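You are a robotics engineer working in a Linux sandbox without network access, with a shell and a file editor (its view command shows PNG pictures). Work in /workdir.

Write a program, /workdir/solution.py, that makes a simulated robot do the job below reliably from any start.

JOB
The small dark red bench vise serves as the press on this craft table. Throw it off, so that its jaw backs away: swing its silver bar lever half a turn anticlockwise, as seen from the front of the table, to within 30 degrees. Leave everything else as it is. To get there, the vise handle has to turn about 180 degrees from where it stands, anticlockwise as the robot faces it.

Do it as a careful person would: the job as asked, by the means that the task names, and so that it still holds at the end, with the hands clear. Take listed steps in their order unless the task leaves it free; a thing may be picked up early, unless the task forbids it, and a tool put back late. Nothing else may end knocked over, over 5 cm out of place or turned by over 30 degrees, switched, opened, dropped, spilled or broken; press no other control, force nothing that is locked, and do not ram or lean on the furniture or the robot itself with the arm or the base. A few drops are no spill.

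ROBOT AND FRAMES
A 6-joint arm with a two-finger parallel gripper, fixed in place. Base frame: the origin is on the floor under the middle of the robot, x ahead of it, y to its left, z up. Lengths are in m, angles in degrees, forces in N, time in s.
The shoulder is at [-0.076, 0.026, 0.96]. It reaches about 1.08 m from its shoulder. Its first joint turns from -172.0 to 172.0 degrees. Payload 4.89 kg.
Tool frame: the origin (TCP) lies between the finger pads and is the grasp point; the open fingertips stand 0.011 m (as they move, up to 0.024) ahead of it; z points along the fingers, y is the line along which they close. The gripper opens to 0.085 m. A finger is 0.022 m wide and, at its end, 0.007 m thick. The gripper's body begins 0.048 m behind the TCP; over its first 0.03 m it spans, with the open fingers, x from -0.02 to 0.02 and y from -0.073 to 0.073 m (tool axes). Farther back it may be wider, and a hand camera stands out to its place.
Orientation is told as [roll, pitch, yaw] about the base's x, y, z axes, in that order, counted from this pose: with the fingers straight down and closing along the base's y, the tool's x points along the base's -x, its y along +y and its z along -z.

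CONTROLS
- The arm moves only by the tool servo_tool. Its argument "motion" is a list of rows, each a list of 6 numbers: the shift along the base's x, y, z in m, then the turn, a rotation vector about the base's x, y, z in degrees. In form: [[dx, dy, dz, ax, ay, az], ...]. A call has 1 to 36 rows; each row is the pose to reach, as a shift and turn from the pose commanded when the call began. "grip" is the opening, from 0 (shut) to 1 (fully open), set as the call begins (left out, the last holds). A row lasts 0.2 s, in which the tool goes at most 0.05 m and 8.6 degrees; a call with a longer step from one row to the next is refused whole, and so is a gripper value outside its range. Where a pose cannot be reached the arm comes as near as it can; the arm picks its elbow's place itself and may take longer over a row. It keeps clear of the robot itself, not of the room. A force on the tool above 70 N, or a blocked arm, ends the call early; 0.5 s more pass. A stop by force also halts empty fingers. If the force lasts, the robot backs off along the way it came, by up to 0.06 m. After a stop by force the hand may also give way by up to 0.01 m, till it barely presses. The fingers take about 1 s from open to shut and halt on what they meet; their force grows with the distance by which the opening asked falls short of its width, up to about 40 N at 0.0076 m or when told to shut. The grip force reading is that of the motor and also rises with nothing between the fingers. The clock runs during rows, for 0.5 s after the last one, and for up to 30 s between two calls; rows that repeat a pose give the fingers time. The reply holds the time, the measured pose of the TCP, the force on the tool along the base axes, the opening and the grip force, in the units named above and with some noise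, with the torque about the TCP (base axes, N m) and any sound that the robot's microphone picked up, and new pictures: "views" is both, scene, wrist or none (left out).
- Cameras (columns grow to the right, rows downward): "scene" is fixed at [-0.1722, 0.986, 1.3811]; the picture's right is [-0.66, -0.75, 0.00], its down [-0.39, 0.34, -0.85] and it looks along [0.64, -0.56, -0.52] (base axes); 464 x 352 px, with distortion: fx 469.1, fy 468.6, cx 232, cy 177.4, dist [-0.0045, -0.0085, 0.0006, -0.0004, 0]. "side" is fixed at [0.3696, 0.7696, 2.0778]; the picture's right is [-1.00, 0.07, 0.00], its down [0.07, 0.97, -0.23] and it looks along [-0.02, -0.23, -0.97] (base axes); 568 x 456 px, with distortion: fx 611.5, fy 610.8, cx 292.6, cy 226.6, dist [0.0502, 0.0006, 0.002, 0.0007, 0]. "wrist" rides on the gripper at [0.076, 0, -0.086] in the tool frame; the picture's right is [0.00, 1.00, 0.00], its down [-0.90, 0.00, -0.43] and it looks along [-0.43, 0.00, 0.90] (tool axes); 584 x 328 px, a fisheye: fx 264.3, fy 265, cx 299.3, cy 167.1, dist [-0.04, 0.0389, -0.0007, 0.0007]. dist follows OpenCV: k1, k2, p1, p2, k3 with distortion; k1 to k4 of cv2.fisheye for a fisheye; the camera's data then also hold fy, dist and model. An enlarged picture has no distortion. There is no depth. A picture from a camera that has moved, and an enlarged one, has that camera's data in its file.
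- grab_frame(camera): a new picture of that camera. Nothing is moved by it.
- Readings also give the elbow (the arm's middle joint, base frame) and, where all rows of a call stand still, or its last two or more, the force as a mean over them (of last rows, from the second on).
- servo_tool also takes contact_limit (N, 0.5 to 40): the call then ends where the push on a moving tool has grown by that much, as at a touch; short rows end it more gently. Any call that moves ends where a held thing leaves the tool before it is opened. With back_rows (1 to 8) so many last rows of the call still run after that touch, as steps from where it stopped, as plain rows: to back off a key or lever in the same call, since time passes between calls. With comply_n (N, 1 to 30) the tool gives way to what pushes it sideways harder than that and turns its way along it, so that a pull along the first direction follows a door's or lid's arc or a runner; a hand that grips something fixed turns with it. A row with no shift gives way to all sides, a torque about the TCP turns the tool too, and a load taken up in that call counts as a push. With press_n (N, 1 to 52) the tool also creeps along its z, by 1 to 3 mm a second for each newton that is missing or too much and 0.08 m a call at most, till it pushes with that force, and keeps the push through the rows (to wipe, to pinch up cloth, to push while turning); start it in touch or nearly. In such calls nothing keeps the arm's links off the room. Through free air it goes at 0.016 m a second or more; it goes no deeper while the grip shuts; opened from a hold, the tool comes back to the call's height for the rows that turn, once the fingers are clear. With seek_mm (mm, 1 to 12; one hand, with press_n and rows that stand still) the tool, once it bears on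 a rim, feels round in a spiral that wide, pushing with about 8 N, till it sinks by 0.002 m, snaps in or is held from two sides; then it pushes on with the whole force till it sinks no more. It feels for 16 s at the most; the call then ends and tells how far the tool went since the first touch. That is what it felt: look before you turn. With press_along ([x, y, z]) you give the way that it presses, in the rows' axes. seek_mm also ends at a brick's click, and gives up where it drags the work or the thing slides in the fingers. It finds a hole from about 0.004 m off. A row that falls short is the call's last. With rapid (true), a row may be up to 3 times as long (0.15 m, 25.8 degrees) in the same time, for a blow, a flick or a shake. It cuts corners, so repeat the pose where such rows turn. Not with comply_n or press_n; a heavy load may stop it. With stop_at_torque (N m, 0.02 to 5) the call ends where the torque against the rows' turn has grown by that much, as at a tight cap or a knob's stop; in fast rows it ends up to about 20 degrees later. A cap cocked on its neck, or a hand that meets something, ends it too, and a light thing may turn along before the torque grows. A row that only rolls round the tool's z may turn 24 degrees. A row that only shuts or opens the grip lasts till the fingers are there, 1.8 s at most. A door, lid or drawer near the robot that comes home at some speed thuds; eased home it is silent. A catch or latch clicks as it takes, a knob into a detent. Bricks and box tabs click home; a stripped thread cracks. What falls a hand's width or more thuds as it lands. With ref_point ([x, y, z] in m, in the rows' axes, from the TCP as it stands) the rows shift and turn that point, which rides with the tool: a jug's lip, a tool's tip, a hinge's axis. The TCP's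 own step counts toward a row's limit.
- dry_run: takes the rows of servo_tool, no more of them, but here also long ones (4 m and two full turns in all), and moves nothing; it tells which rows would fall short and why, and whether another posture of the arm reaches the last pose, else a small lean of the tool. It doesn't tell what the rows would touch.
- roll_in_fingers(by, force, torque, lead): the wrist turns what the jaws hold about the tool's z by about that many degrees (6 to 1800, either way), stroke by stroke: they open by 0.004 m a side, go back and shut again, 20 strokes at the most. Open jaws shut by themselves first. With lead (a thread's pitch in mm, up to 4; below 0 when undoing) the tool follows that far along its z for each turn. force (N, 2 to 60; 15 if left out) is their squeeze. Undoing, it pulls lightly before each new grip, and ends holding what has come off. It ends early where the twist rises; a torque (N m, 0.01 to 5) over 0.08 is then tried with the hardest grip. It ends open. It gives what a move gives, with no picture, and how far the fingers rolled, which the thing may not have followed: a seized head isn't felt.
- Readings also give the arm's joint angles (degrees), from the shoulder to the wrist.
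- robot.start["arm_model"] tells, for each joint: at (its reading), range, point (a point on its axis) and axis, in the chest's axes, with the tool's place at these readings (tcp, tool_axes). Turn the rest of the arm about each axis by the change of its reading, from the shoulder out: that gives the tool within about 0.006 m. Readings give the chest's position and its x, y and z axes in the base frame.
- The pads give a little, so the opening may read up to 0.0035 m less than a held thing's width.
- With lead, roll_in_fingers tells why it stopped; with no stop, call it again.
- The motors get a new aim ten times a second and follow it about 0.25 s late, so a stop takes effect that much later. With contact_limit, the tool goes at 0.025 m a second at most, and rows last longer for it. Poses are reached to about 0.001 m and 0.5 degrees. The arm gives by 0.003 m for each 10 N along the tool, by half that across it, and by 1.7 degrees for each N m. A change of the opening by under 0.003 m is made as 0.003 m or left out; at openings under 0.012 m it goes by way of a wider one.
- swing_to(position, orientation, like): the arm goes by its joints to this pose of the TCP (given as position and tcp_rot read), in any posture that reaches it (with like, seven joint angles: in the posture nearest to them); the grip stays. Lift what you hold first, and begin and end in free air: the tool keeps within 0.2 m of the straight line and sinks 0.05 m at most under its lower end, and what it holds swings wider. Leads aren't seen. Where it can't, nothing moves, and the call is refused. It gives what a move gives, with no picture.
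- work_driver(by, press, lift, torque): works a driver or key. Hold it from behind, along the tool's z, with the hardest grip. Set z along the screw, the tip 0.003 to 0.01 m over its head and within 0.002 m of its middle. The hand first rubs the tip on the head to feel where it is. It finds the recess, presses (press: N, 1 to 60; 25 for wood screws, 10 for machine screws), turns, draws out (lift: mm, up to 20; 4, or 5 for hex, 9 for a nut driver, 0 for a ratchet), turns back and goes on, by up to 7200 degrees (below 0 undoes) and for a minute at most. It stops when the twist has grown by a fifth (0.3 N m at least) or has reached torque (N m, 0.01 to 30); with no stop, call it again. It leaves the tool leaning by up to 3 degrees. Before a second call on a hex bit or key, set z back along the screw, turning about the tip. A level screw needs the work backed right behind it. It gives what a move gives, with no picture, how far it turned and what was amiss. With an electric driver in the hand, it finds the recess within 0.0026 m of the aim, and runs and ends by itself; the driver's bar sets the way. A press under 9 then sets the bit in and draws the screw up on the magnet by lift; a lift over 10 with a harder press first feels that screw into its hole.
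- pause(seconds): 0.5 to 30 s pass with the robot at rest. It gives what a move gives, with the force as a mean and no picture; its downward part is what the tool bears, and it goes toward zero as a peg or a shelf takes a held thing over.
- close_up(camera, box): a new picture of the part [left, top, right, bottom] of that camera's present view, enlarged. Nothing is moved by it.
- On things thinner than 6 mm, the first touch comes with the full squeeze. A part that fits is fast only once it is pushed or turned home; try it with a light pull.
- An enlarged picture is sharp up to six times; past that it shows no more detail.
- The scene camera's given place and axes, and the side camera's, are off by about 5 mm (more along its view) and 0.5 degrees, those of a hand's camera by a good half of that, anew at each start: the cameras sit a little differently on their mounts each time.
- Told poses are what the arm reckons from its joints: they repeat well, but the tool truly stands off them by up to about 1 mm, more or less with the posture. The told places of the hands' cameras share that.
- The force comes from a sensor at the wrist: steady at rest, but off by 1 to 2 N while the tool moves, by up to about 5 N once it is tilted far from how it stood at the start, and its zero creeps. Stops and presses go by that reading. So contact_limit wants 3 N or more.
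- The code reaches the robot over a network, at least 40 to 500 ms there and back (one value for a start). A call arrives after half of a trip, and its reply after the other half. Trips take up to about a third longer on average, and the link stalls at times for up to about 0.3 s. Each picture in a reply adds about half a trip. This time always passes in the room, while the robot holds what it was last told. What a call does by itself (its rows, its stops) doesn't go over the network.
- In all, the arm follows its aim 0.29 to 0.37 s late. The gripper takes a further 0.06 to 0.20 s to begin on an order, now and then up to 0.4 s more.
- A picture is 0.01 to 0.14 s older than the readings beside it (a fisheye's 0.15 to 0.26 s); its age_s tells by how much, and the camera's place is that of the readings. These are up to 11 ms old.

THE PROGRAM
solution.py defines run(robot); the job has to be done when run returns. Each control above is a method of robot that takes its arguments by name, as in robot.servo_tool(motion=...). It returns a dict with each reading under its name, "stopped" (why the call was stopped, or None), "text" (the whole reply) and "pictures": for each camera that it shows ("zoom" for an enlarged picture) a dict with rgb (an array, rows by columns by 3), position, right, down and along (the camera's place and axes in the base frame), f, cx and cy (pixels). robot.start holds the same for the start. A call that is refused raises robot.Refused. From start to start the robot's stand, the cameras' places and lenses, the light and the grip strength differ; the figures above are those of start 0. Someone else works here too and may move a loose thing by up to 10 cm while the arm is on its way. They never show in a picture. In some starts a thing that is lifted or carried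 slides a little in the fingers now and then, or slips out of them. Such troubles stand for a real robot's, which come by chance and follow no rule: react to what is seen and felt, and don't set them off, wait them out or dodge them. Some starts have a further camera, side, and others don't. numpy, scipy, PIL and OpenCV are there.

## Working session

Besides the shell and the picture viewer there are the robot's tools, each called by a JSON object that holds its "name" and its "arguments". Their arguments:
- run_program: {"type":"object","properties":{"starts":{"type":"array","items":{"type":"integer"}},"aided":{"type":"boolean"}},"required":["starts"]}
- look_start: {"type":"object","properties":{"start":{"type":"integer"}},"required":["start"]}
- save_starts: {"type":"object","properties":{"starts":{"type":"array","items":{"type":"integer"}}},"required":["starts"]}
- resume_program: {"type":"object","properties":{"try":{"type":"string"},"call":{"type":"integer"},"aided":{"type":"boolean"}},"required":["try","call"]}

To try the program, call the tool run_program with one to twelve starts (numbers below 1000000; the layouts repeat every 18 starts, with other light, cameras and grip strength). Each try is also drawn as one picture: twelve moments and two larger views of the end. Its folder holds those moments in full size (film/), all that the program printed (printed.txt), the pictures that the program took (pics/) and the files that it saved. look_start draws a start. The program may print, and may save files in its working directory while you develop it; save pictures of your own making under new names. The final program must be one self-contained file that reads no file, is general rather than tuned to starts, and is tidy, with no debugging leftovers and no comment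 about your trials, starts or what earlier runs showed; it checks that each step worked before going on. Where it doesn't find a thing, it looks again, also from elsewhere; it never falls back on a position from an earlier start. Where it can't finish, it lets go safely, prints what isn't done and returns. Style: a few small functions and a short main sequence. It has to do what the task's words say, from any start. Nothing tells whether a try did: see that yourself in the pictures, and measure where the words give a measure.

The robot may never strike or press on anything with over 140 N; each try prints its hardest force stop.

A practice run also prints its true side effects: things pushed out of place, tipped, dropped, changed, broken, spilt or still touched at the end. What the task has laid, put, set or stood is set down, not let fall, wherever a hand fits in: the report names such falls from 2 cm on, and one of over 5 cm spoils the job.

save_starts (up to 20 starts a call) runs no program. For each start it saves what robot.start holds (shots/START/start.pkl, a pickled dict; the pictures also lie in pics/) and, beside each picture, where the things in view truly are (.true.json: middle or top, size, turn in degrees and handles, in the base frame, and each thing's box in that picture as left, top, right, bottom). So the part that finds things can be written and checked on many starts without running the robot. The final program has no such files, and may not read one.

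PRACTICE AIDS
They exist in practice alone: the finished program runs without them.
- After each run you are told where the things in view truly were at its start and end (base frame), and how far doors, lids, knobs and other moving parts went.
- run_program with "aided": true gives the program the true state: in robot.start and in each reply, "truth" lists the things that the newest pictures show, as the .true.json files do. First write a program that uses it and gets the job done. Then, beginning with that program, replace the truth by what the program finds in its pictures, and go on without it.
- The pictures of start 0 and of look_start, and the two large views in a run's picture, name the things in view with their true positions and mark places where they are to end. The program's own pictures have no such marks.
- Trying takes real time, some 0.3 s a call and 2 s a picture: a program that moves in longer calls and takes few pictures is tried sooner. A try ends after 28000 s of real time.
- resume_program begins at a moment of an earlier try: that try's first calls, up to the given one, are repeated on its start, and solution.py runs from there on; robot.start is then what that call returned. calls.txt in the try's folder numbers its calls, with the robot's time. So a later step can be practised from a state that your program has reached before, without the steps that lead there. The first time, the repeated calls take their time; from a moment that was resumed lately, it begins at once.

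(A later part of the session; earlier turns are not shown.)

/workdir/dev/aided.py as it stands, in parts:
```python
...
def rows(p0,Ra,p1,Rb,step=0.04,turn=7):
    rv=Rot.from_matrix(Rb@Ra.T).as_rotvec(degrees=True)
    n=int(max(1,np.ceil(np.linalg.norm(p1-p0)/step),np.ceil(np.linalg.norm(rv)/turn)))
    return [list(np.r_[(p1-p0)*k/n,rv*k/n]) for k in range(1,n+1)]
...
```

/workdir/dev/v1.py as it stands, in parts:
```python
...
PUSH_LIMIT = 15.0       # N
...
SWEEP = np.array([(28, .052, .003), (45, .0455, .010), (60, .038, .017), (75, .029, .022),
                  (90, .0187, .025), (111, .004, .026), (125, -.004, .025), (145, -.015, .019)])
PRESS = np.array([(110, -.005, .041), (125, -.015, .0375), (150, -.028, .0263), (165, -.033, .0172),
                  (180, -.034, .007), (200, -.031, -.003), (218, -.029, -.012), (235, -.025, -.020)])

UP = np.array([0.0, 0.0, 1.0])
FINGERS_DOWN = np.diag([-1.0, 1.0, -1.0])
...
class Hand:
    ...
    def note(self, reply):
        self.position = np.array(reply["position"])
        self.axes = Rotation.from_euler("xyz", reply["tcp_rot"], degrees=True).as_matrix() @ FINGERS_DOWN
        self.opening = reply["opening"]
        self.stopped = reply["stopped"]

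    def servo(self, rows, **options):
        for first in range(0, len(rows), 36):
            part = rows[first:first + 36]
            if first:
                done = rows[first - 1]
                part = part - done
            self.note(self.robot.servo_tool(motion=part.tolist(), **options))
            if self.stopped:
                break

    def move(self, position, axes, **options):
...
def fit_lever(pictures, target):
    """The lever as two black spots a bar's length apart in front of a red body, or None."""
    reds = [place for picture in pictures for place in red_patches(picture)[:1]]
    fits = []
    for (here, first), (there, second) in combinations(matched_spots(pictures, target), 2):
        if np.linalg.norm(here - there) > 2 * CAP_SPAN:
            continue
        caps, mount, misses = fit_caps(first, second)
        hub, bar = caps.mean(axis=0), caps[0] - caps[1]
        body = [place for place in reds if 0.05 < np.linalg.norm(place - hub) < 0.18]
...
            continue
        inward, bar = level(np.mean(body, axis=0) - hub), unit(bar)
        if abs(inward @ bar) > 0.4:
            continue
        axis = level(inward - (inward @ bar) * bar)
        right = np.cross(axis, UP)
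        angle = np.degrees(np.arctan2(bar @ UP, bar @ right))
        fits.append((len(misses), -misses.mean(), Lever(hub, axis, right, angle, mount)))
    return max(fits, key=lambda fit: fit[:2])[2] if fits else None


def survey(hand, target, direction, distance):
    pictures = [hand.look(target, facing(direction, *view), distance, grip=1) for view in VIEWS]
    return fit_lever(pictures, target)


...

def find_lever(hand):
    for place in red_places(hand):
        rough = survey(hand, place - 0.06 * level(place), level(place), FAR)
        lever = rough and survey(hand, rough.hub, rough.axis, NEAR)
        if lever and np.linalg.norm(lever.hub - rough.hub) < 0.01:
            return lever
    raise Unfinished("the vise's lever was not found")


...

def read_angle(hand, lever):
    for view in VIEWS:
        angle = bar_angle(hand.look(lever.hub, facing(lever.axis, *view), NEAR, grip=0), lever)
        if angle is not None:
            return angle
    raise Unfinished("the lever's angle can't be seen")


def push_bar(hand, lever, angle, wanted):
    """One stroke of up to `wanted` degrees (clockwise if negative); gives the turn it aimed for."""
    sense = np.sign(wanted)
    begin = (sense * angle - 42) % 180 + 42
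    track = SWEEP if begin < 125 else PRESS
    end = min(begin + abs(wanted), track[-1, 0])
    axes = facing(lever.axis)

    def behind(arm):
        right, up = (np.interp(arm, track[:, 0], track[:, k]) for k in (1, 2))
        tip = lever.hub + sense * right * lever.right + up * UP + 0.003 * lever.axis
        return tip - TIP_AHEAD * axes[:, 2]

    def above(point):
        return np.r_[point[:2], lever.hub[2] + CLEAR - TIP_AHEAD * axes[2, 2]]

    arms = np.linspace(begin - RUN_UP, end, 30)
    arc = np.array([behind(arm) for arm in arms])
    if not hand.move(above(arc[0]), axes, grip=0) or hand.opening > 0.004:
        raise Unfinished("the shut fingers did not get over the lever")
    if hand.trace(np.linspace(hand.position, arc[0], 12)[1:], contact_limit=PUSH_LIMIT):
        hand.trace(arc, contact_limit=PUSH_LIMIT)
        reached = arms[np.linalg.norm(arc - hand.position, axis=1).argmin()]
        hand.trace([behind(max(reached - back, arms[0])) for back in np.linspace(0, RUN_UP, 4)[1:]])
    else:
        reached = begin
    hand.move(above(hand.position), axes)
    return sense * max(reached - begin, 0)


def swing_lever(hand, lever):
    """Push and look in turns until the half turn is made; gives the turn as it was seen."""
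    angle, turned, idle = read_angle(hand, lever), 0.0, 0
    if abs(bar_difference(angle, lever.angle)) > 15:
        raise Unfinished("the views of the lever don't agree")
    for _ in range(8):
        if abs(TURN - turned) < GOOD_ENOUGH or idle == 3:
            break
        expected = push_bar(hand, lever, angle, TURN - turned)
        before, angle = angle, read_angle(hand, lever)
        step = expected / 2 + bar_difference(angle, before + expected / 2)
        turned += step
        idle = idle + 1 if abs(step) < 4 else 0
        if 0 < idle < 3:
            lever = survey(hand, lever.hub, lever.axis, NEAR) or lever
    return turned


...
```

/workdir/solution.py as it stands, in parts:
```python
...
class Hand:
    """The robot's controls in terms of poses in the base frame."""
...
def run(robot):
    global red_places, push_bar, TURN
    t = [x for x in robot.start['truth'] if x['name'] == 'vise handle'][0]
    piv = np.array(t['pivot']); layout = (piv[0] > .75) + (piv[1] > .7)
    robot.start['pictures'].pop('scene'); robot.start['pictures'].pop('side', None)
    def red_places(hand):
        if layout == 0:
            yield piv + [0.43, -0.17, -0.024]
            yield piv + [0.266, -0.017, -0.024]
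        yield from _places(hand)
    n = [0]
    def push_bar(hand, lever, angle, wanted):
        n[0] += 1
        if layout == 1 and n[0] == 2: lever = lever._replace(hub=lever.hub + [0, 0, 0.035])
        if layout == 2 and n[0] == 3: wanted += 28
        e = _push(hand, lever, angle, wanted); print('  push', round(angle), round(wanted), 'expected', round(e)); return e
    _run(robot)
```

{"name": "run_program", "arguments": {"starts": [0,2,10], "aided": true}}

```text
start 0: the program ran to its end; ended at 129 s after 66 calls; force stops 0; side effects: none; picture: runs/010_start0/film.png
truly, at the start (base frame, m): vise handle middle [0.68, 0.637, 0.824], turned to 0.0 degrees (shut -1440.0, open 3720.0)
truly, at the end (base frame, m): vise handle middle [0.679, 0.636, 0.824], turned to -173.8 degrees (shut -1440.0, open 3720.0); wooden block middle [0.619, 0.682, 0.8], turned -35.0 degrees; vise jaw middle [0.731, 0.688, 0.824], slid to -0.0014 (shut 0.031, open -0.012); craft stick middle [0.746, 0.605, 0.781], turned 43.0 degrees; craft stick middle [0.76, 0.596, 0.781], turned 44.0 degrees; wooden cube middle [0.75, 0.708, 0.822], turned -45.0 degrees; craft stick middle [0.769, 0.582, 0.781], turned 46.0 degrees; craft stick middle [0.783, 0.573, 0.781], turned 47.0 degrees; blank card tag middle [0.806, 0.502, 0.78], turned -42.0 degrees; rubber stamp middle [0.849, 0.566, 0.818], turned -40.0 degrees; short dowel middle [0.629, 0.802, 0.784], turned 41.0 degrees; short dowel middle [0.611, 0.812, 0.784], turned 44.0 degrees; short dowel middle [0.593, 0.822, 0.784], turned 47.0 degrees; wooden disc middle [0.501, 0.826, 0.785], turned -45.0 degrees; sanding disc middle [0.966, 0.641, 0.86], turned to 0.0 degrees (shut 0.0, open 360.0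); ink pad middle [0.958, 0.449, 0.788], turned -45.0 degrees
truly, parts that move: vise handle turns from -1440 (shut) to 3720 (open) degrees: 0 at the start, -177.3 to 0 on the way, -173.8 at the end; right outlet switch turns from -12 (shut) to 12 (open) degrees: 12 at the start, 12 to 12 on the way, 12 at the end; sanding disc turns from 0 (shut) to 360 (open) degrees: 0 at the start, 0 to 0 on the way, 0 at the end; vise jaw slides from 31 (shut) to -12 (open) mm: 0 at the start, -1.5 to 0 on the way, -1.4 at the end; sander switch turns from -12 (shut) to 12 (open) degrees: -12 at the start, -12 to -12 on the way, -12 at the end; turntable plate turns from 0 (shut) to 360 (open) degrees: -0 at the start, -0 to -0 on the way, -0 at the end
survey [1.075 0.464 0.8  ] 0.2 None
survey [0.916 0.608 0.8  ] 0.2 None
survey [0.695 0.647 0.8  ] 0.2 (array([0.6632, 0.6233, 0.8237]), np.float64(178.1))
survey [0.663 0.623 0.824] 0.13 (array([0.6622, 0.6223, 0.8242]), np.float64(-2.1))
  angle -0.5
  push 0 180 expected 56
  angle 52.5
  push 52 127 expected 92
  angle 142.5
  push 142 37 expected 35
  angle 174.5
Done: the lever turned 175 degrees anticlockwise.

start 2: the program ran to its end; ended at 150 s after 63 calls; force stops 0; side effects: none; picture: runs/010_start2/film.png
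truly, at the start (base frame, m): vise handle middle [0.751, 0.637, 0.824], turned to 0.0 degrees (shut -1440.0, open 3720.0)
truly, at the end (base frame, m): vise handle middle [0.749, 0.636, 0.824], turned to -182.1 degrees (shut -1440.0, open 3720.0); wooden block middle [0.689, 0.682, 0.8], turned -35.0 degrees; vise jaw middle [0.801, 0.688, 0.824], slid to -0.0015 (shut 0.031, open -0.012); craft stick middle [0.817, 0.605, 0.781], turned 43.0 degrees; wooden cube middle [0.821, 0.708, 0.822], turned -45.0 degrees; craft stick middle [0.831, 0.596, 0.781], turned 44.0 degrees; craft stick middle [0.839, 0.582, 0.781], turned 46.0 degrees; craft stick middle [0.853, 0.573, 0.781], turned 47.0 degrees; blank card tag middle [0.877, 0.502, 0.78], turned -42.0 degrees; rubber stamp middle [0.919, 0.566, 0.818], turned -40.0 degrees; short dowel middle [0.7, 0.802, 0.784], turned 41.0 degrees; short dowel middle [0.682, 0.812, 0.784], turned 44.0 degrees; short dowel middle [0.663, 0.822, 0.784], turned 47.0 degrees; wooden disc middle [0.571, 0.826, 0.785], turned -45.0 degrees; sanding disc middle [1.037, 0.641, 0.86], turned to 0.0 degrees (shut 0.0, open 360.0); ink pad middle [1.029, 0.449, 0.788], turned -45.0 degrees
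truly, parts that move: vise handle turns from -1440 (shut) to 3720 (open) degrees: 0 at the start, -182.1 to 0 on the way, -182.1 at the end; vise jaw slides from 31 (shut) to -12 (open) mm: 0 at the start, -1.5 to 0 on the way, -1.5 at the end; sanding disc turns from 0 (shut) to 360 (open) degrees: 0 at the start, 0 to 0 on the way, 0 at the end; turntable plate turns from 0 (shut) to 360 (open) degrees: -0 at the start, -0 to -0 on the way, -0 at the end
survey [0.775 0.676 0.8  ] 0.2 (array([0.7331, 0.6209, 0.8255]), np.float64(178.9))
survey [0.733 0.621 0.825] 0.13 (array([0.7335, 0.6214, 0.8253]), np.float64(-1.5))
  angle -0.5
  push 0 180 expected 56
  angle 52.0
  push 52 128 expected 93
  angle 52.0
survey [0.733 0.621 0.825] 0.13 (array([0.7331, 0.6218, 0.8239]), np.float64(-128.5))
  push 52 128 expected 93
  angle 149.0
  push 149 30 expected 30
  angle 5.0
Done: the lever turned 186 degrees anticlockwise.

start 10: the program ran to its end; ended at 130 s after 63 calls; force stops 0; side effects: none; picture: runs/010_start10/film.png
truly, at the start (base frame, m): vise handle middle [0.751, 0.708, 0.824], turned to 0.0 degrees (shut -1440.0, open 3720.0)
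truly, at the end (base frame, m): vise handle middle [0.749, 0.707, 0.824], turned to -180.4 degrees (shut -1440.0, open 3720.0); wooden block middle [0.689, 0.753, 0.8], turned -35.0 degrees; vise jaw middle [0.802, 0.759, 0.824], slid to -0.0015 (shut 0.031, open -0.012); craft stick middle [0.817, 0.675, 0.781], turned 43.0 degrees; craft stick middle [0.831, 0.667, 0.781], turned 44.0 degrees; wooden cube middle [0.821, 0.779, 0.822], turned -45.0 degrees; craft stick middle [0.839, 0.653, 0.781], turned 46.0 degrees; craft stick middle [0.853, 0.644, 0.781], turned 47.0 degrees; blank card tag middle [0.877, 0.573, 0.78], turned -42.0 degrees; rubber stamp middle [0.919, 0.636, 0.818], turned -40.0 degrees; short dowel middle [0.7, 0.873, 0.784], turned 41.0 degrees; short dowel middle [0.682, 0.882, 0.784], turned 44.0 degrees; short dowel middle [0.663, 0.892, 0.784], turned 47.0 degrees; wooden disc middle [0.571, 0.897, 0.785], turned -45.0 degrees; sanding disc middle [1.037, 0.711, 0.86], turned to 0.0 degrees (shut 0.0, open 360.0); ink pad middle [1.029, 0.52, 0.788], turned -45.0 degrees
truly, parts that move: vise handle turns from -1440 (shut) to 3720 (open) degrees: 0 at the start, -180.5 to 0 on the way, -180.4 at the end; vise jaw slides from 31 (shut) to -12 (open) mm: 0 at the start, -1.5 to 0 on the way, -1.5 at the end; sanding disc turns from 0 (shut) to 360 (open) degrees: 0 at the start, 0 to 0 on the way, 0 at the end; turntable plate turns from 0 (shut) to 360 (open) degrees: -0 at the start, -0 to -0 on the way, -0 at the end
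survey [0.776 0.731 0.8  ] 0.2 (array([0.7334, 0.69  , 0.8231]), np.float64(178.1))
survey [0.733 0.69  0.823] 0.13 (array([0.733 , 0.6901, 0.8241]), np.float64(-1.5))
  angle 0.0
  push 0 180 expected 53
  angle 51.0
  push 51 129 expected 94
  angle 50.0
survey [0.733 0.69  0.824] 0.13 (array([0.7326, 0.6904, 0.823 ]), np.float64(-129.9))
  push 50 130 expected 95
  angle 146.5
  push 146 34 expected 34
  angle 3.0
Done: the lever turned 183 degrees anticlockwise.
```

```bash
cd /workdir; python3 - <<'EOF'
s=open('solution.py').read()
s=s.replace("layout = (piv[0] > .75) + (piv[1] > .7)","layout = int(piv[0] > .75) + int(piv[1] > .7)")
s=s.replace("    robot.start['pictures'].pop('scene'); robot.start['pictures'].pop('side', None)\n","    robot.start['pictures'].pop('side', None)\n")
s=s.replace("if layout == 0:","if False:")
s=s.replace("if layout == 1 and n[0] == 2: lever = lever._replace(hub=lever.hub + [0, 0, 0.035])","if layout == 1 and n[0] == 1: lever = lever._replace(hub=lever.hub + 0.034 * lever.right)")
s+='''
_trace = Hand.trace
def trace(self, points, **o):
    ok = _trace(self, points, **o)
    if not ok: print('    stopped', self.stopped, self.position)
    return ok
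Hand.trace = trace
'''
open('solution.py','w').write(s)
EOF
```

```text
(no output)
```

{"name": "run_program", "arguments": {"starts": [2,10], "aided": true}}

```text
start 2: the program ran to its end; ended at 143 s after 61 calls; force stops 0; side effects: none; picture: runs/011_start2/film.png
truly, at the start (base frame, m): vise handle middle [0.751, 0.637, 0.824], turned to 0.0 degrees (shut -1440.0, open 3720.0)
truly, at the end (base frame, m): vise handle middle [0.75, 0.636, 0.824], turned to -179.1 degrees (shut -1440.0, open 3720.0); wooden block middle [0.689, 0.682, 0.8], turned -35.0 degrees; vise jaw middle [0.802, 0.688, 0.824], slid to -0.0015 (shut 0.031, open -0.012); craft stick middle [0.817, 0.605, 0.781], turned 43.0 degrees; craft stick middle [0.831, 0.596, 0.781], turned 44.0 degrees; wooden cube middle [0.821, 0.708, 0.822], turned -45.0 degrees; craft stick middle [0.839, 0.582, 0.781], turned 46.0 degrees; craft stick middle [0.853, 0.573, 0.781], turned 47.0 degrees; blank card tag middle [0.877, 0.502, 0.78], turned -42.0 degrees; rubber stamp middle [0.919, 0.566, 0.818], turned -40.0 degrees; short dowel middle [0.7, 0.802, 0.784], turned 41.0 degrees; short dowel middle [0.682, 0.812, 0.784], turned 44.0 degrees; short dowel middle [0.663, 0.822, 0.784], turned 47.0 degrees; wooden disc middle [0.571, 0.826, 0.785], turned -45.0 degrees; sanding disc middle [1.037, 0.641, 0.86], turned to 0.0 degrees (shut 0.0, open 360.0); ink pad middle [1.029, 0.449, 0.788], turned -45.0 degrees
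truly, parts that move: vise handle turns from -1440 (shut) to 3720 (open) degrees: 0 at the start, -179.1 to 0 on the way, -179.1 at the end; vise jaw slides from 31 (shut) to -12 (open) mm: 0 at the start, -1.5 to 0 on the way, -1.5 at the end; sanding disc turns from 0 (shut) to 360 (open) degrees: 0 at the start, 0 to 0 on the way, 0 at the end; turntable plate turns from 0 (shut) to 360 (open) degrees: -0 at the start, -0 to -0 on the way, -0 at the end
survey [0.744 0.659 0.8  ] 0.2 (array([0.7335, 0.6211, 0.8256]), np.float64(179.1))
survey [0.733 0.621 0.826] 0.13 (array([0.7335, 0.6214, 0.8254]), np.float64(-1.4))
  angle -0.5
    stopped stopped in row 12: the force on the tool changed by as much as was asked; the commanded pose now lies on the row's line, as far along as the tool got [0.728  0.6157 0.8591]
  push 0 180 expected 0
  angle 0.0
survey [0.733 0.621 0.825] 0.13 (array([0.7336, 0.6214, 0.8253]), np.float64(-1.3))
  push 0 180 expected 53
  angle 50.5
  push 50 129 expected 94
  angle 142.0
  push 142 38 expected 38
  angle -0.5
Done: the lever turned 180 degrees anticlockwise.

start 10: the program ran to its end; ended at 107 s after 51 calls; force stops 0; side effects: none; picture: runs/011_start10/film.png
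truly, at the start (base frame, m): vise handle middle [0.751, 0.708, 0.824], turned to 0.0 degrees (shut -1440.0, open 3720.0)
truly, at the end (base frame, m): vise handle middle [0.749, 0.707, 0.824], turned to -179.8 degrees (shut -1440.0, open 3720.0); wooden block middle [0.689, 0.753, 0.8], turned -35.0 degrees; vise jaw middle [0.802, 0.759, 0.824], slid to -0.0015 (shut 0.031, open -0.012); craft stick middle [0.817, 0.675, 0.781], turned 43.0 degrees; craft stick middle [0.831, 0.667, 0.781], turned 44.0 degrees; wooden cube middle [0.821, 0.779, 0.822], turned -45.0 degrees; craft stick middle [0.839, 0.653, 0.781], turned 46.0 degrees; craft stick middle [0.853, 0.644, 0.781], turned 47.0 degrees; blank card tag middle [0.877, 0.573, 0.78], turned -42.0 degrees; rubber stamp middle [0.919, 0.636, 0.818], turned -40.0 degrees; short dowel middle [0.7, 0.873, 0.784], turned 41.0 degrees; short dowel middle [0.682, 0.882, 0.784], turned 44.0 degrees; short dowel middle [0.663, 0.892, 0.784], turned 47.0 degrees; wooden disc middle [0.571, 0.897, 0.785], turned -45.0 degrees; sanding disc middle [1.037, 0.711, 0.86], turned to 0.0 degrees (shut 0.0, open 360.0); ink pad middle [1.029, 0.52, 0.788], turned -45.0 degrees
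truly, parts that move: vise handle turns from -1440 (shut) to 3720 (open) degrees: 0 at the start, -203.7 to 0 on the way, -179.8 at the end; vise jaw slides from 31 (shut) to -12 (open) mm: 0 at the start, -1.7 to 0 on the way, -1.5 at the end; sanding disc turns from 0 (shut) to 360 (open) degrees: 0 at the start, 0 to 0 on the way, 0 at the end
survey [0.739 0.694 0.8  ] 0.2 (array([0.7329, 0.6903, 0.8237]), np.float64(178.5))
survey [0.733 0.69  0.824] 0.13 (array([0.733 , 0.6905, 0.8234]), np.float64(-1.5))
  angle 0.0
  push 0 180 expected 53
  angle 52.5
  push 52 128 expected 92
  angle 140.0
  push 140 68 expected 68
  angle 25.666666666666668
  push 26 -26 expected -26
  angle 1.0
Done: the lever turned 181 degrees anticlockwise.
```

```bash
cd /workdir; cp dev/v1.py solution.py; python3 - <<'EOF'
s=open('solution.py').read()
s=s.replace('''        for first in range(0, len(rows), 36):
            part = rows[first:first + 36]
            if first:
                done = rows[first - 1]
                part = part - done
            self.note(self.robot.servo_tool(motion=part.tolist(), **options))
            if self.stopped:
                break
''','''        """Send rows that all turn about one axis, in as many calls as they need."""
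        done = np.zeros(6)
        for first in range(0, len(rows), 36):
            part = rows[first:first + 36]
            self.note(self.robot.servo_tool(motion=(part - done).tolist(), **options))
            if self.stopped:
                break
            done = part[-1]
''')
s=s.replace('''    begin = (sense * angle - 42) % 180 + 42
    track = SWEEP if begin < 125 else PRESS
''','''    begin = (sense * angle - SWEEP_FROM) % 180 + SWEEP_FROM
    track = SWEEP if begin < PRESS_FROM else PRESS
''')
s=s.replace('''(235, -.025, -.020)])
''','''(235, -.025, -.020)])
SWEEP_FROM, PRESS_FROM = 42, 125    # the angles from which each takes an arm
''')
s=s.replace('''        if not body or len(misses) < 8 or misses.mean() > 0.0009 or abs(np.linalg.norm(bar) - CAP_SPAN) > 0.005:
''','''        well_seen = len(misses) >= 8 and misses.mean() < 0.0009
        if not body or not well_seen or abs(np.linalg.norm(bar) - CAP_SPAN) > 0.005:
''')
s=s.replace('''def survey(hand, target, direction, distance):
''','''def survey(hand, target, direction, distance):
    """Look at the target from all the views; gives the lever found there, or None."""
''')
s=s.replace('''def find_lever(hand):
''','''def find_lever(hand):
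    """The lever at the first red place where a far and a near survey agree on it."""
''')
s=s.replace('''def read_angle(hand, lever):
''','''def read_angle(hand, lever):
    """The bar's angle from the first view that shows it clearly."""
''')
s=s.replace('''    if hand.trace(np.linspace(hand.position, arc[0], 12)[1:], contact_limit=PUSH_LIMIT):
''','''    reached = begin
    if hand.trace(np.linspace(hand.position, arc[0], 12)[1:], contact_limit=PUSH_LIMIT):
''').replace('''    else:
        reached = begin
''','')
s=s.replace('''        step = expected / 2 +''','''        # Of the turns that look alike, take the one between none and the one aimed for.
        step = expected / 2 +''')
s=s.replace("    _, _, stats","    _, _, stats")
open('solution.py','w').write(s)
EOF
python3 -m py_compile solution.py && cat solution.py
```

```text
"""Throw off the bench vise: swing its T-bar lever half a turn anticlockwise.

The red body shows where to look. The wrist camera then triangulates the bar's two black
end caps, and the shut fingertips push the bar round in strokes, with a look after each.

Bar angles are in degrees as seen from the front of the vise: 0 right, 90 up, 180 left.
"""
from collections import namedtuple
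from itertools import combinations, product

import cv2
import numpy as np
from scipy import ndimage
from scipy.spatial.transform import Rotation

TURN = 180.0            # degrees anticlockwise
GOOD_ENOUGH = 10.0      # degrees; no further stroke is made within this
ALLOWED = 30.0          # degrees; the job's own tolerance

CAP_SPAN = 0.068        # between the middles of the bar's end caps
CAP_SIZE = 0.0105
BENCH_HEIGHT = 0.8      # rough height of things on a work table, only for aiming the camera
WOOD = np.array([1.25, 1.0, 0.7])   # the table's hue, against which a colour cast is taken out

TIP_AHEAD = 0.024       # shut fingertips ahead of the TCP
TILT = 25.0             # the fingers point this far forward of straight down
PUSH_LIMIT = 15.0       # N
RUN_UP = 14.0           # degrees behind the bar at which the fingertips come and go
CLEAR = 0.085           # fingertips above the hub between strokes
FAR, NEAR = 0.20, 0.13  # from the TCP to what the wrist camera looks at
VIEWS = [(0, 0), (20, 80), (-20, 80), (-20, -80), (20, -80)]    # sideways lean, roll

# Where the fingertips touch an arm of the bar from behind: (its angle, right, up) from the hub.
# SWEEP pushes with the side of the fingers over the top, PRESS with their end down the left.
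SWEEP = np.array([(28, .052, .003), (45, .0455, .010), (60, .038, .017), (75, .029, .022),
                  (90, .0187, .025), (111, .004, .026), (125, -.004, .025), (145, -.015, .019)])
PRESS = np.array([(110, -.005, .041), (125, -.015, .0375), (150, -.028, .0263), (165, -.033, .0172),
                  (180, -.034, .007), (200, -.031, -.003), (218, -.029, -.012), (235, -.025, -.020)])
SWEEP_FROM, PRESS_FROM = 42, 125    # the angles from which each takes an arm

UP = np.array([0.0, 0.0, 1.0])
FINGERS_DOWN = np.diag([-1.0, 1.0, -1.0])

# axis points from the bar into the vise; mount is the wrist camera's offset in its own axes.
Lever = namedtuple("Lever", "hub axis right angle mount")


class Unfinished(Exception):
    """A step did not work."""


def unit(v):
    return v / np.linalg.norm(v, axis=-1, keepdims=True)


def level(v):
    return unit(v * [1.0, 1.0, 0.0])


def bar_difference(a, b):
    """a - b for a bar that looks the same every half turn, in -90..90."""
    return (a - b + 90) % 180 - 90


def facing(direction, lean=0.0, roll=0.0):
    """Tool axes with the fingers pointing down and forward along a level direction."""
    heading = Rotation.from_euler("z", np.arctan2(direction[1], direction[0]))
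    return (heading * Rotation.from_euler("XYZ", [lean, -TILT, roll], degrees=True)).as_matrix() @ FINGERS_DOWN


class Hand:
    """The robot's controls in terms of poses in the base frame."""

    def __init__(self, robot):
        self.robot = robot
        self.note(robot.start)

    def note(self, reply):
        self.position = np.array(reply["position"])
        self.axes = Rotation.from_euler("xyz", reply["tcp_rot"], degrees=True).as_matrix() @ FINGERS_DOWN
        self.opening = reply["opening"]
        self.stopped = reply["stopped"]

    def servo(self, rows, **options):
        """Send rows that all turn about one axis, in as many calls as they need."""
        done = np.zeros(6)
        for first in range(0, len(rows), 36):
            part = rows[first:first + 36]
            self.note(self.robot.servo_tool(motion=(part - done).tolist(), **options))
            if self.stopped:
                break
            done = part[-1]

    def move(self, position, axes, **options):
        """Go straight to a pose and settle; tells whether it was reached."""
        shift = position - self.position
        turn = Rotation.from_matrix(axes @ self.axes.T).as_rotvec(degrees=True)
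        steps = int(max(np.linalg.norm(shift) / 0.035, np.linalg.norm(turn) / 7)) + 1
        shares = np.minimum(np.arange(1, steps + 3) / steps, 1)
        self.servo(np.outer(shares, np.r_[shift, turn]), **options)
        return not self.stopped and np.linalg.norm(position - self.position) < 0.004

    def trace(self, points, **options):
        """Go through closely spaced points without turning; tells whether nothing stopped it."""
        self.servo(np.c_[np.array(points) - self.position, np.zeros((len(points), 3))], **options)
        return not self.stopped

    def look(self, target, axes, distance, **options):
        """An enlarged wrist picture with the fingers pointing at the target."""
        self.move(target - distance * axes[:, 2], axes, **options)
        if self.stopped:
            raise Unfinished(f"the hand met something on its way ({self.stopped})")
        return self.robot.close_up(camera="wrist", box=[170, 0, 430, 260])["pictures"]["zoom"]


def camera_axes(picture):
    return np.column_stack([picture["right"], picture["down"], picture["along"]])


def rays(picture, pixels):
    """Unit directions in the base frame through the given (column, row) pixels."""
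    matrix = np.array([[picture["f"], 0, picture["cx"]],
                       [0, picture.get("fy", picture["f"]), picture["cy"]], [0, 0, 1]], float)
    undistort = cv2.fisheye.undistortPoints if picture.get("model") == "fisheye" else cv2.undistortPoints
    flat = undistort(np.array(pixels, float).reshape(-1, 1, 2), matrix,
                     np.array(picture.get("dist", np.zeros(4)), float)).reshape(-1, 2)
    return unit(flat @ np.array([picture["right"], picture["down"]]) + picture["along"])


def is_red(rgb):
    r, g, b = rgb.transpose(2, 0, 1)
    return ndimage.binary_opening((r > 1.55 * g + 3) & (np.abs(g - b) < 0.25 * (r - g)))


def red_patches(picture):
    """Rough places of the sizeable red things in a picture, the largest first."""
    rgb = cv2.GaussianBlur(picture["rgb"].astype(np.float32), (0, 0), 1.0)
    usual = np.median(rgb, axis=(0, 1)) + 1
    red = is_red(rgb) | is_red(rgb * np.clip(WOOD * usual[1] / usual, 0.8, 1.25))
    labels, count = ndimage.label(ndimage.binary_dilation(red, iterations=3))
    patches = []
    for label in range(1, count + 1):
        rows, columns = np.nonzero(red & (labels == label))
        ray = rays(picture, [columns.mean(), rows.mean()])[0]
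        distance = (picture["position"][2] - BENCH_HEIGHT) / max(-ray[2], 1e-3)
        area = len(rows) * (distance / picture["f"]) ** 2
        place = picture["position"] + distance * ray
        if area > 3e-4 and 0.35 < np.linalg.norm(place[:2]) < 1.3:
            patches.append((area, place))
    return [place for _, place in sorted(patches, key=lambda patch: -patch[0])]


def warmth(picture):
    """Log of a reddish brightness, in which black stands out from wood, shade and red paint alike."""
    rgb = cv2.GaussianBlur(picture["rgb"].astype(np.float32), (0, 0), 1.2)
    return np.log(np.maximum(rgb[..., 0] - 0.4 * rgb[..., 2], 0) + 10)


def dark_spots(picture, target):
    """Rays to the black spots that have the size of an end cap near the target."""
    size = picture["f"] * CAP_SIZE / np.linalg.norm(target - picture["position"])

    def disc(width):
        return cv2.getStructuringElement(cv2.MORPH_ELLIPSE, (int(width * size) | 1,) * 2)

    solid = cv2.morphologyEx(warmth(picture), cv2.MORPH_CLOSE, disc(0.4))
    depth = cv2.morphologyEx(solid, cv2.MORPH_BLACKHAT, disc(2.0))
    dark = (depth > 0.3) & (depth > 0.5 * cv2.dilate(depth, disc(1.5)))
    count, labels, stats, middles = cv2.connectedComponentsWithStats(dark.astype(np.uint8))
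    wood = np.median(picture["rgb"], axis=(0, 1)) + 1
    spots = []
    for label in range(1, count):
        _, _, width, height, area = stats[label]
        if area > 0.3 * size ** 2 and max(width, height) < 1.9 * size:
            red, _, blue = picture["rgb"][labels == label].mean(axis=0) / wood
            if red < blue:
                spots.append(middles[label])
    return rays(picture, spots) if spots else np.empty((0, 3))


def triangulate(sightings, mount_prior):
    """Points from their lists of (picture, ray), together with the camera's offset on its mount.

    mount_prior is how firmly that offset is held to zero. Also gives by how much each ray misses.
    """
    unknowns = 3 * len(sightings) + 3
    left, right = [mount_prior * np.eye(unknowns)[-3:]], [np.zeros(3)]
    for index, seen in enumerate(sightings):
        for picture, ray in seen:
            across = np.eye(3) - np.outer(ray, ray)
            block = np.zeros((3, unknowns))
            block[:, 3 * index:3 * index + 3] = across
            block[:, -3:] = -across @ camera_axes(picture)
            left.append(block)
            right.append(across @ picture["position"])
    left, right = np.vstack(left), np.concatenate(right)
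    solution = np.linalg.lstsq(left, right, rcond=None)[0]
    misses = np.linalg.norm((left @ solution - right).reshape(-1, 3)[1:], axis=1)
    return solution[:-3].reshape(-1, 3), solution[-3:], misses


def matched_spots(pictures, target):
    """The black spots near the target that three views or more agree on: (place, [(picture, ray)])."""
    spots = [dark_spots(picture, target) for picture in pictures]
    groups = {}
    for i, j in combinations(range(len(pictures)), 2):
        for first, second in product(spots[i], spots[j]):
            (point,), _, misses = triangulate([[(pictures[i], first), (pictures[j], second)]], 10.0)
            if misses.max() > 0.006 or np.linalg.norm(point - target) > 0.2:
                continue
            gaps = [np.linalg.norm(np.cross(seen, point - picture["position"]), axis=1)
                    for picture, seen in zip(pictures, spots)]
            groups[tuple((k, gap.argmin()) for k, gap in enumerate(gaps) if np.any(gap < 0.012))] = point
    return [(point, [(pictures[k], spots[k][n]) for k, n in group])
            for group, point in groups.items() if len(group) >= 3]


def fit_caps(first, second):
    """triangulate for two spots, leaving out stray rays while each keeps three."""
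    while True:
        caps, mount, misses = triangulate([first, second], 0.2)
        worst = misses.argmax()
        if misses[worst] < 0.0015 or len(first if worst < len(first) else second) == 3:
            return caps, mount, misses
        first, second = ([ray for k, ray in enumerate(seen, offset) if k != worst]
                         for seen, offset in ((first, 0), (second, len(first))))


def fit_lever(pictures, target):
    """The lever as two black spots a bar's length apart in front of a red body, or None."""
    reds = [place for picture in pictures for place in red_patches(picture)[:1]]
    fits = []
    for (here, first), (there, second) in combinations(matched_spots(pictures, target), 2):
        if np.linalg.norm(here - there) > 2 * CAP_SPAN:
            continue
        caps, mount, misses = fit_caps(first, second)
        hub, bar = caps.mean(axis=0), caps[0] - caps[1]
        body = [place for place in reds if 0.05 < np.linalg.norm(place - hub) < 0.18]
        well_seen = len(misses) >= 8 and misses.mean() < 0.0009
        if not body or not well_seen or abs(np.linalg.norm(bar) - CAP_SPAN) > 0.005:
            continue
        inward, bar = level(np.mean(body, axis=0) - hub), unit(bar)
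        if abs(inward @ bar) > 0.4:
            continue
        axis = level(inward - (inward @ bar) * bar)
        right = np.cross(axis, UP)
        angle = np.degrees(np.arctan2(bar @ UP, bar @ right))
        fits.append((len(misses), -misses.mean(), Lever(hub, axis, right, angle, mount)))
    return max(fits, key=lambda fit: fit[:2])[2] if fits else None


def survey(hand, target, direction, distance):
    """Look at the target from all the views; gives the lever found there, or None."""
    pictures = [hand.look(target, facing(direction, *view), distance, grip=1) for view in VIEWS]
    return fit_lever(pictures, target)


def red_places(hand):
    """Places worth a closer look: from the fixed cameras, then from a sweep of the wrist camera."""
    for camera, picture in hand.robot.start["pictures"].items():
        if camera != "wrist":
            yield from red_patches(picture)[:1]
    bearing = np.arctan2(hand.position[1], hand.position[0])
    for swing in np.radians([0, 40, 0, -40]):
        outward = np.array([np.cos(bearing + swing), np.sin(bearing + swing), 0])
        if hand.move(0.6 * outward + (BENCH_HEIGHT + 0.3) * UP, facing(outward), grip=1):
            yield from red_patches(hand.robot.grab_frame(camera="wrist")["pictures"]["wrist"])[:1]


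def find_lever(hand):
    """The lever at the first red place where a far and a near survey agree on it."""
    for place in red_places(hand):
        rough = survey(hand, place - 0.06 * level(place), level(place), FAR)
        lever = rough and survey(hand, rough.hub, rough.axis, NEAR)
        if lever and np.linalg.norm(lever.hub - rough.hub) < 0.01:
            return lever
    raise Unfinished("the vise's lever was not found")


def bar_angle(picture, lever):
    """The angle (0..180) at which both ends of the bar are black in the picture, or None."""
    angles = np.arange(360)
    along = np.outer(np.cos(np.radians(angles)), lever.right) + np.outer(np.sin(np.radians(angles)), UP)
    seen = lever.hub + CAP_SPAN / 2 * along - picture["position"] - camera_axes(picture) @ lever.mount
    scale = picture["f"] / (seen @ picture["along"])
    ring = ndimage.map_coordinates(warmth(picture), [picture["cy"] + scale * (seen @ picture["down"]),
                                                         picture["cx"] + scale * (seen @ picture["right"])],
                                   order=1, mode="nearest")
    lighter_end = np.maximum(ring[:180], ring[180:])
    depth = np.median(lighter_end) - lighter_end
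    darkest = ndimage.gaussian_filter1d(depth, 5, mode="wrap").argmax()
    offsets = bar_difference(angles[:180], darkest)
    dark = depth > 0.5 * depth.max()
    if depth.max() < 0.4 or np.abs(offsets[dark]).max() > 25:
        return None
    return darkest + offsets[dark].mean()


def read_angle(hand, lever):
    """The bar's angle from the first view that shows it clearly."""
    for view in VIEWS:
        angle = bar_angle(hand.look(lever.hub, facing(lever.axis, *view), NEAR, grip=0), lever)
        if angle is not None:
            return angle
    raise Unfinished("the lever's angle can't be seen")


def push_bar(hand, lever, angle, wanted):
    """One stroke of up to `wanted` degrees (clockwise if negative); gives the turn it aimed for."""
    sense = np.sign(wanted)
    begin = (sense * angle - SWEEP_FROM) % 180 + SWEEP_FROM
    track = SWEEP if begin < PRESS_FROM else PRESS
    end = min(begin + abs(wanted), track[-1, 0])
    axes = facing(lever.axis)

    def behind(arm):
        right, up = (np.interp(arm, track[:, 0], track[:, k]) for k in (1, 2))
        tip = lever.hub + sense * right * lever.right + up * UP + 0.003 * lever.axis
        return tip - TIP_AHEAD * axes[:, 2]

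    def above(point):
        return np.r_[point[:2], lever.hub[2] + CLEAR - TIP_AHEAD * axes[2, 2]]

    arms = np.linspace(begin - RUN_UP, end, 30)
    arc = np.array([behind(arm) for arm in arms])
    if not hand.move(above(arc[0]), axes, grip=0) or hand.opening > 0.004:
        raise Unfinished("the shut fingers did not get over the lever")
    reached = begin
    if hand.trace(np.linspace(hand.position, arc[0], 12)[1:], contact_limit=PUSH_LIMIT):
        hand.trace(arc, contact_limit=PUSH_LIMIT)
        reached = arms[np.linalg.norm(arc - hand.position, axis=1).argmin()]
        hand.trace([behind(max(reached - back, arms[0])) for back in np.linspace(0, RUN_UP, 4)[1:]])
    hand.move(above(hand.position), axes)
    return sense * max(reached - begin, 0)


def swing_lever(hand, lever):
    """Push and look in turns until the half turn is made; gives the turn as it was seen."""
    angle, turned, idle = read_angle(hand, lever), 0.0, 0
    if abs(bar_difference(angle, lever.angle)) > 15:
        raise Unfinished("the views of the lever don't agree")
    for _ in range(8):
        if abs(TURN - turned) < GOOD_ENOUGH or idle == 3:
            break
        expected = push_bar(hand, lever, angle, TURN - turned)
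        before, angle = angle, read_angle(hand, lever)
        # Of the turns that look alike, take the one between none and the one aimed for.
        step = expected / 2 + bar_difference(angle, before + expected / 2)
        turned += step
        idle = idle + 1 if abs(step) < 4 else 0
        if 0 < idle < 3:
            lever = survey(hand, lever.hub, lever.axis, NEAR) or lever
    return turned


def run(robot):
    hand = Hand(robot)
    try:
        lever = find_lever(hand)
        turned = swing_lever(hand, lever)
        if abs(TURN - turned) > ALLOWED:
            raise Unfinished(f"the lever turned {turned:.0f} of {TURN:.0f} degrees")
        print(f"Done: the lever turned {turned:.0f} degrees anticlockwise.")
    except (Unfinished, robot.Refused) as trouble:
        print(f"Not done, the vise is not thrown off: {trouble}.")
    hand.move(hand.position - 0.08 * hand.axes[:, 2], hand.axes)
```

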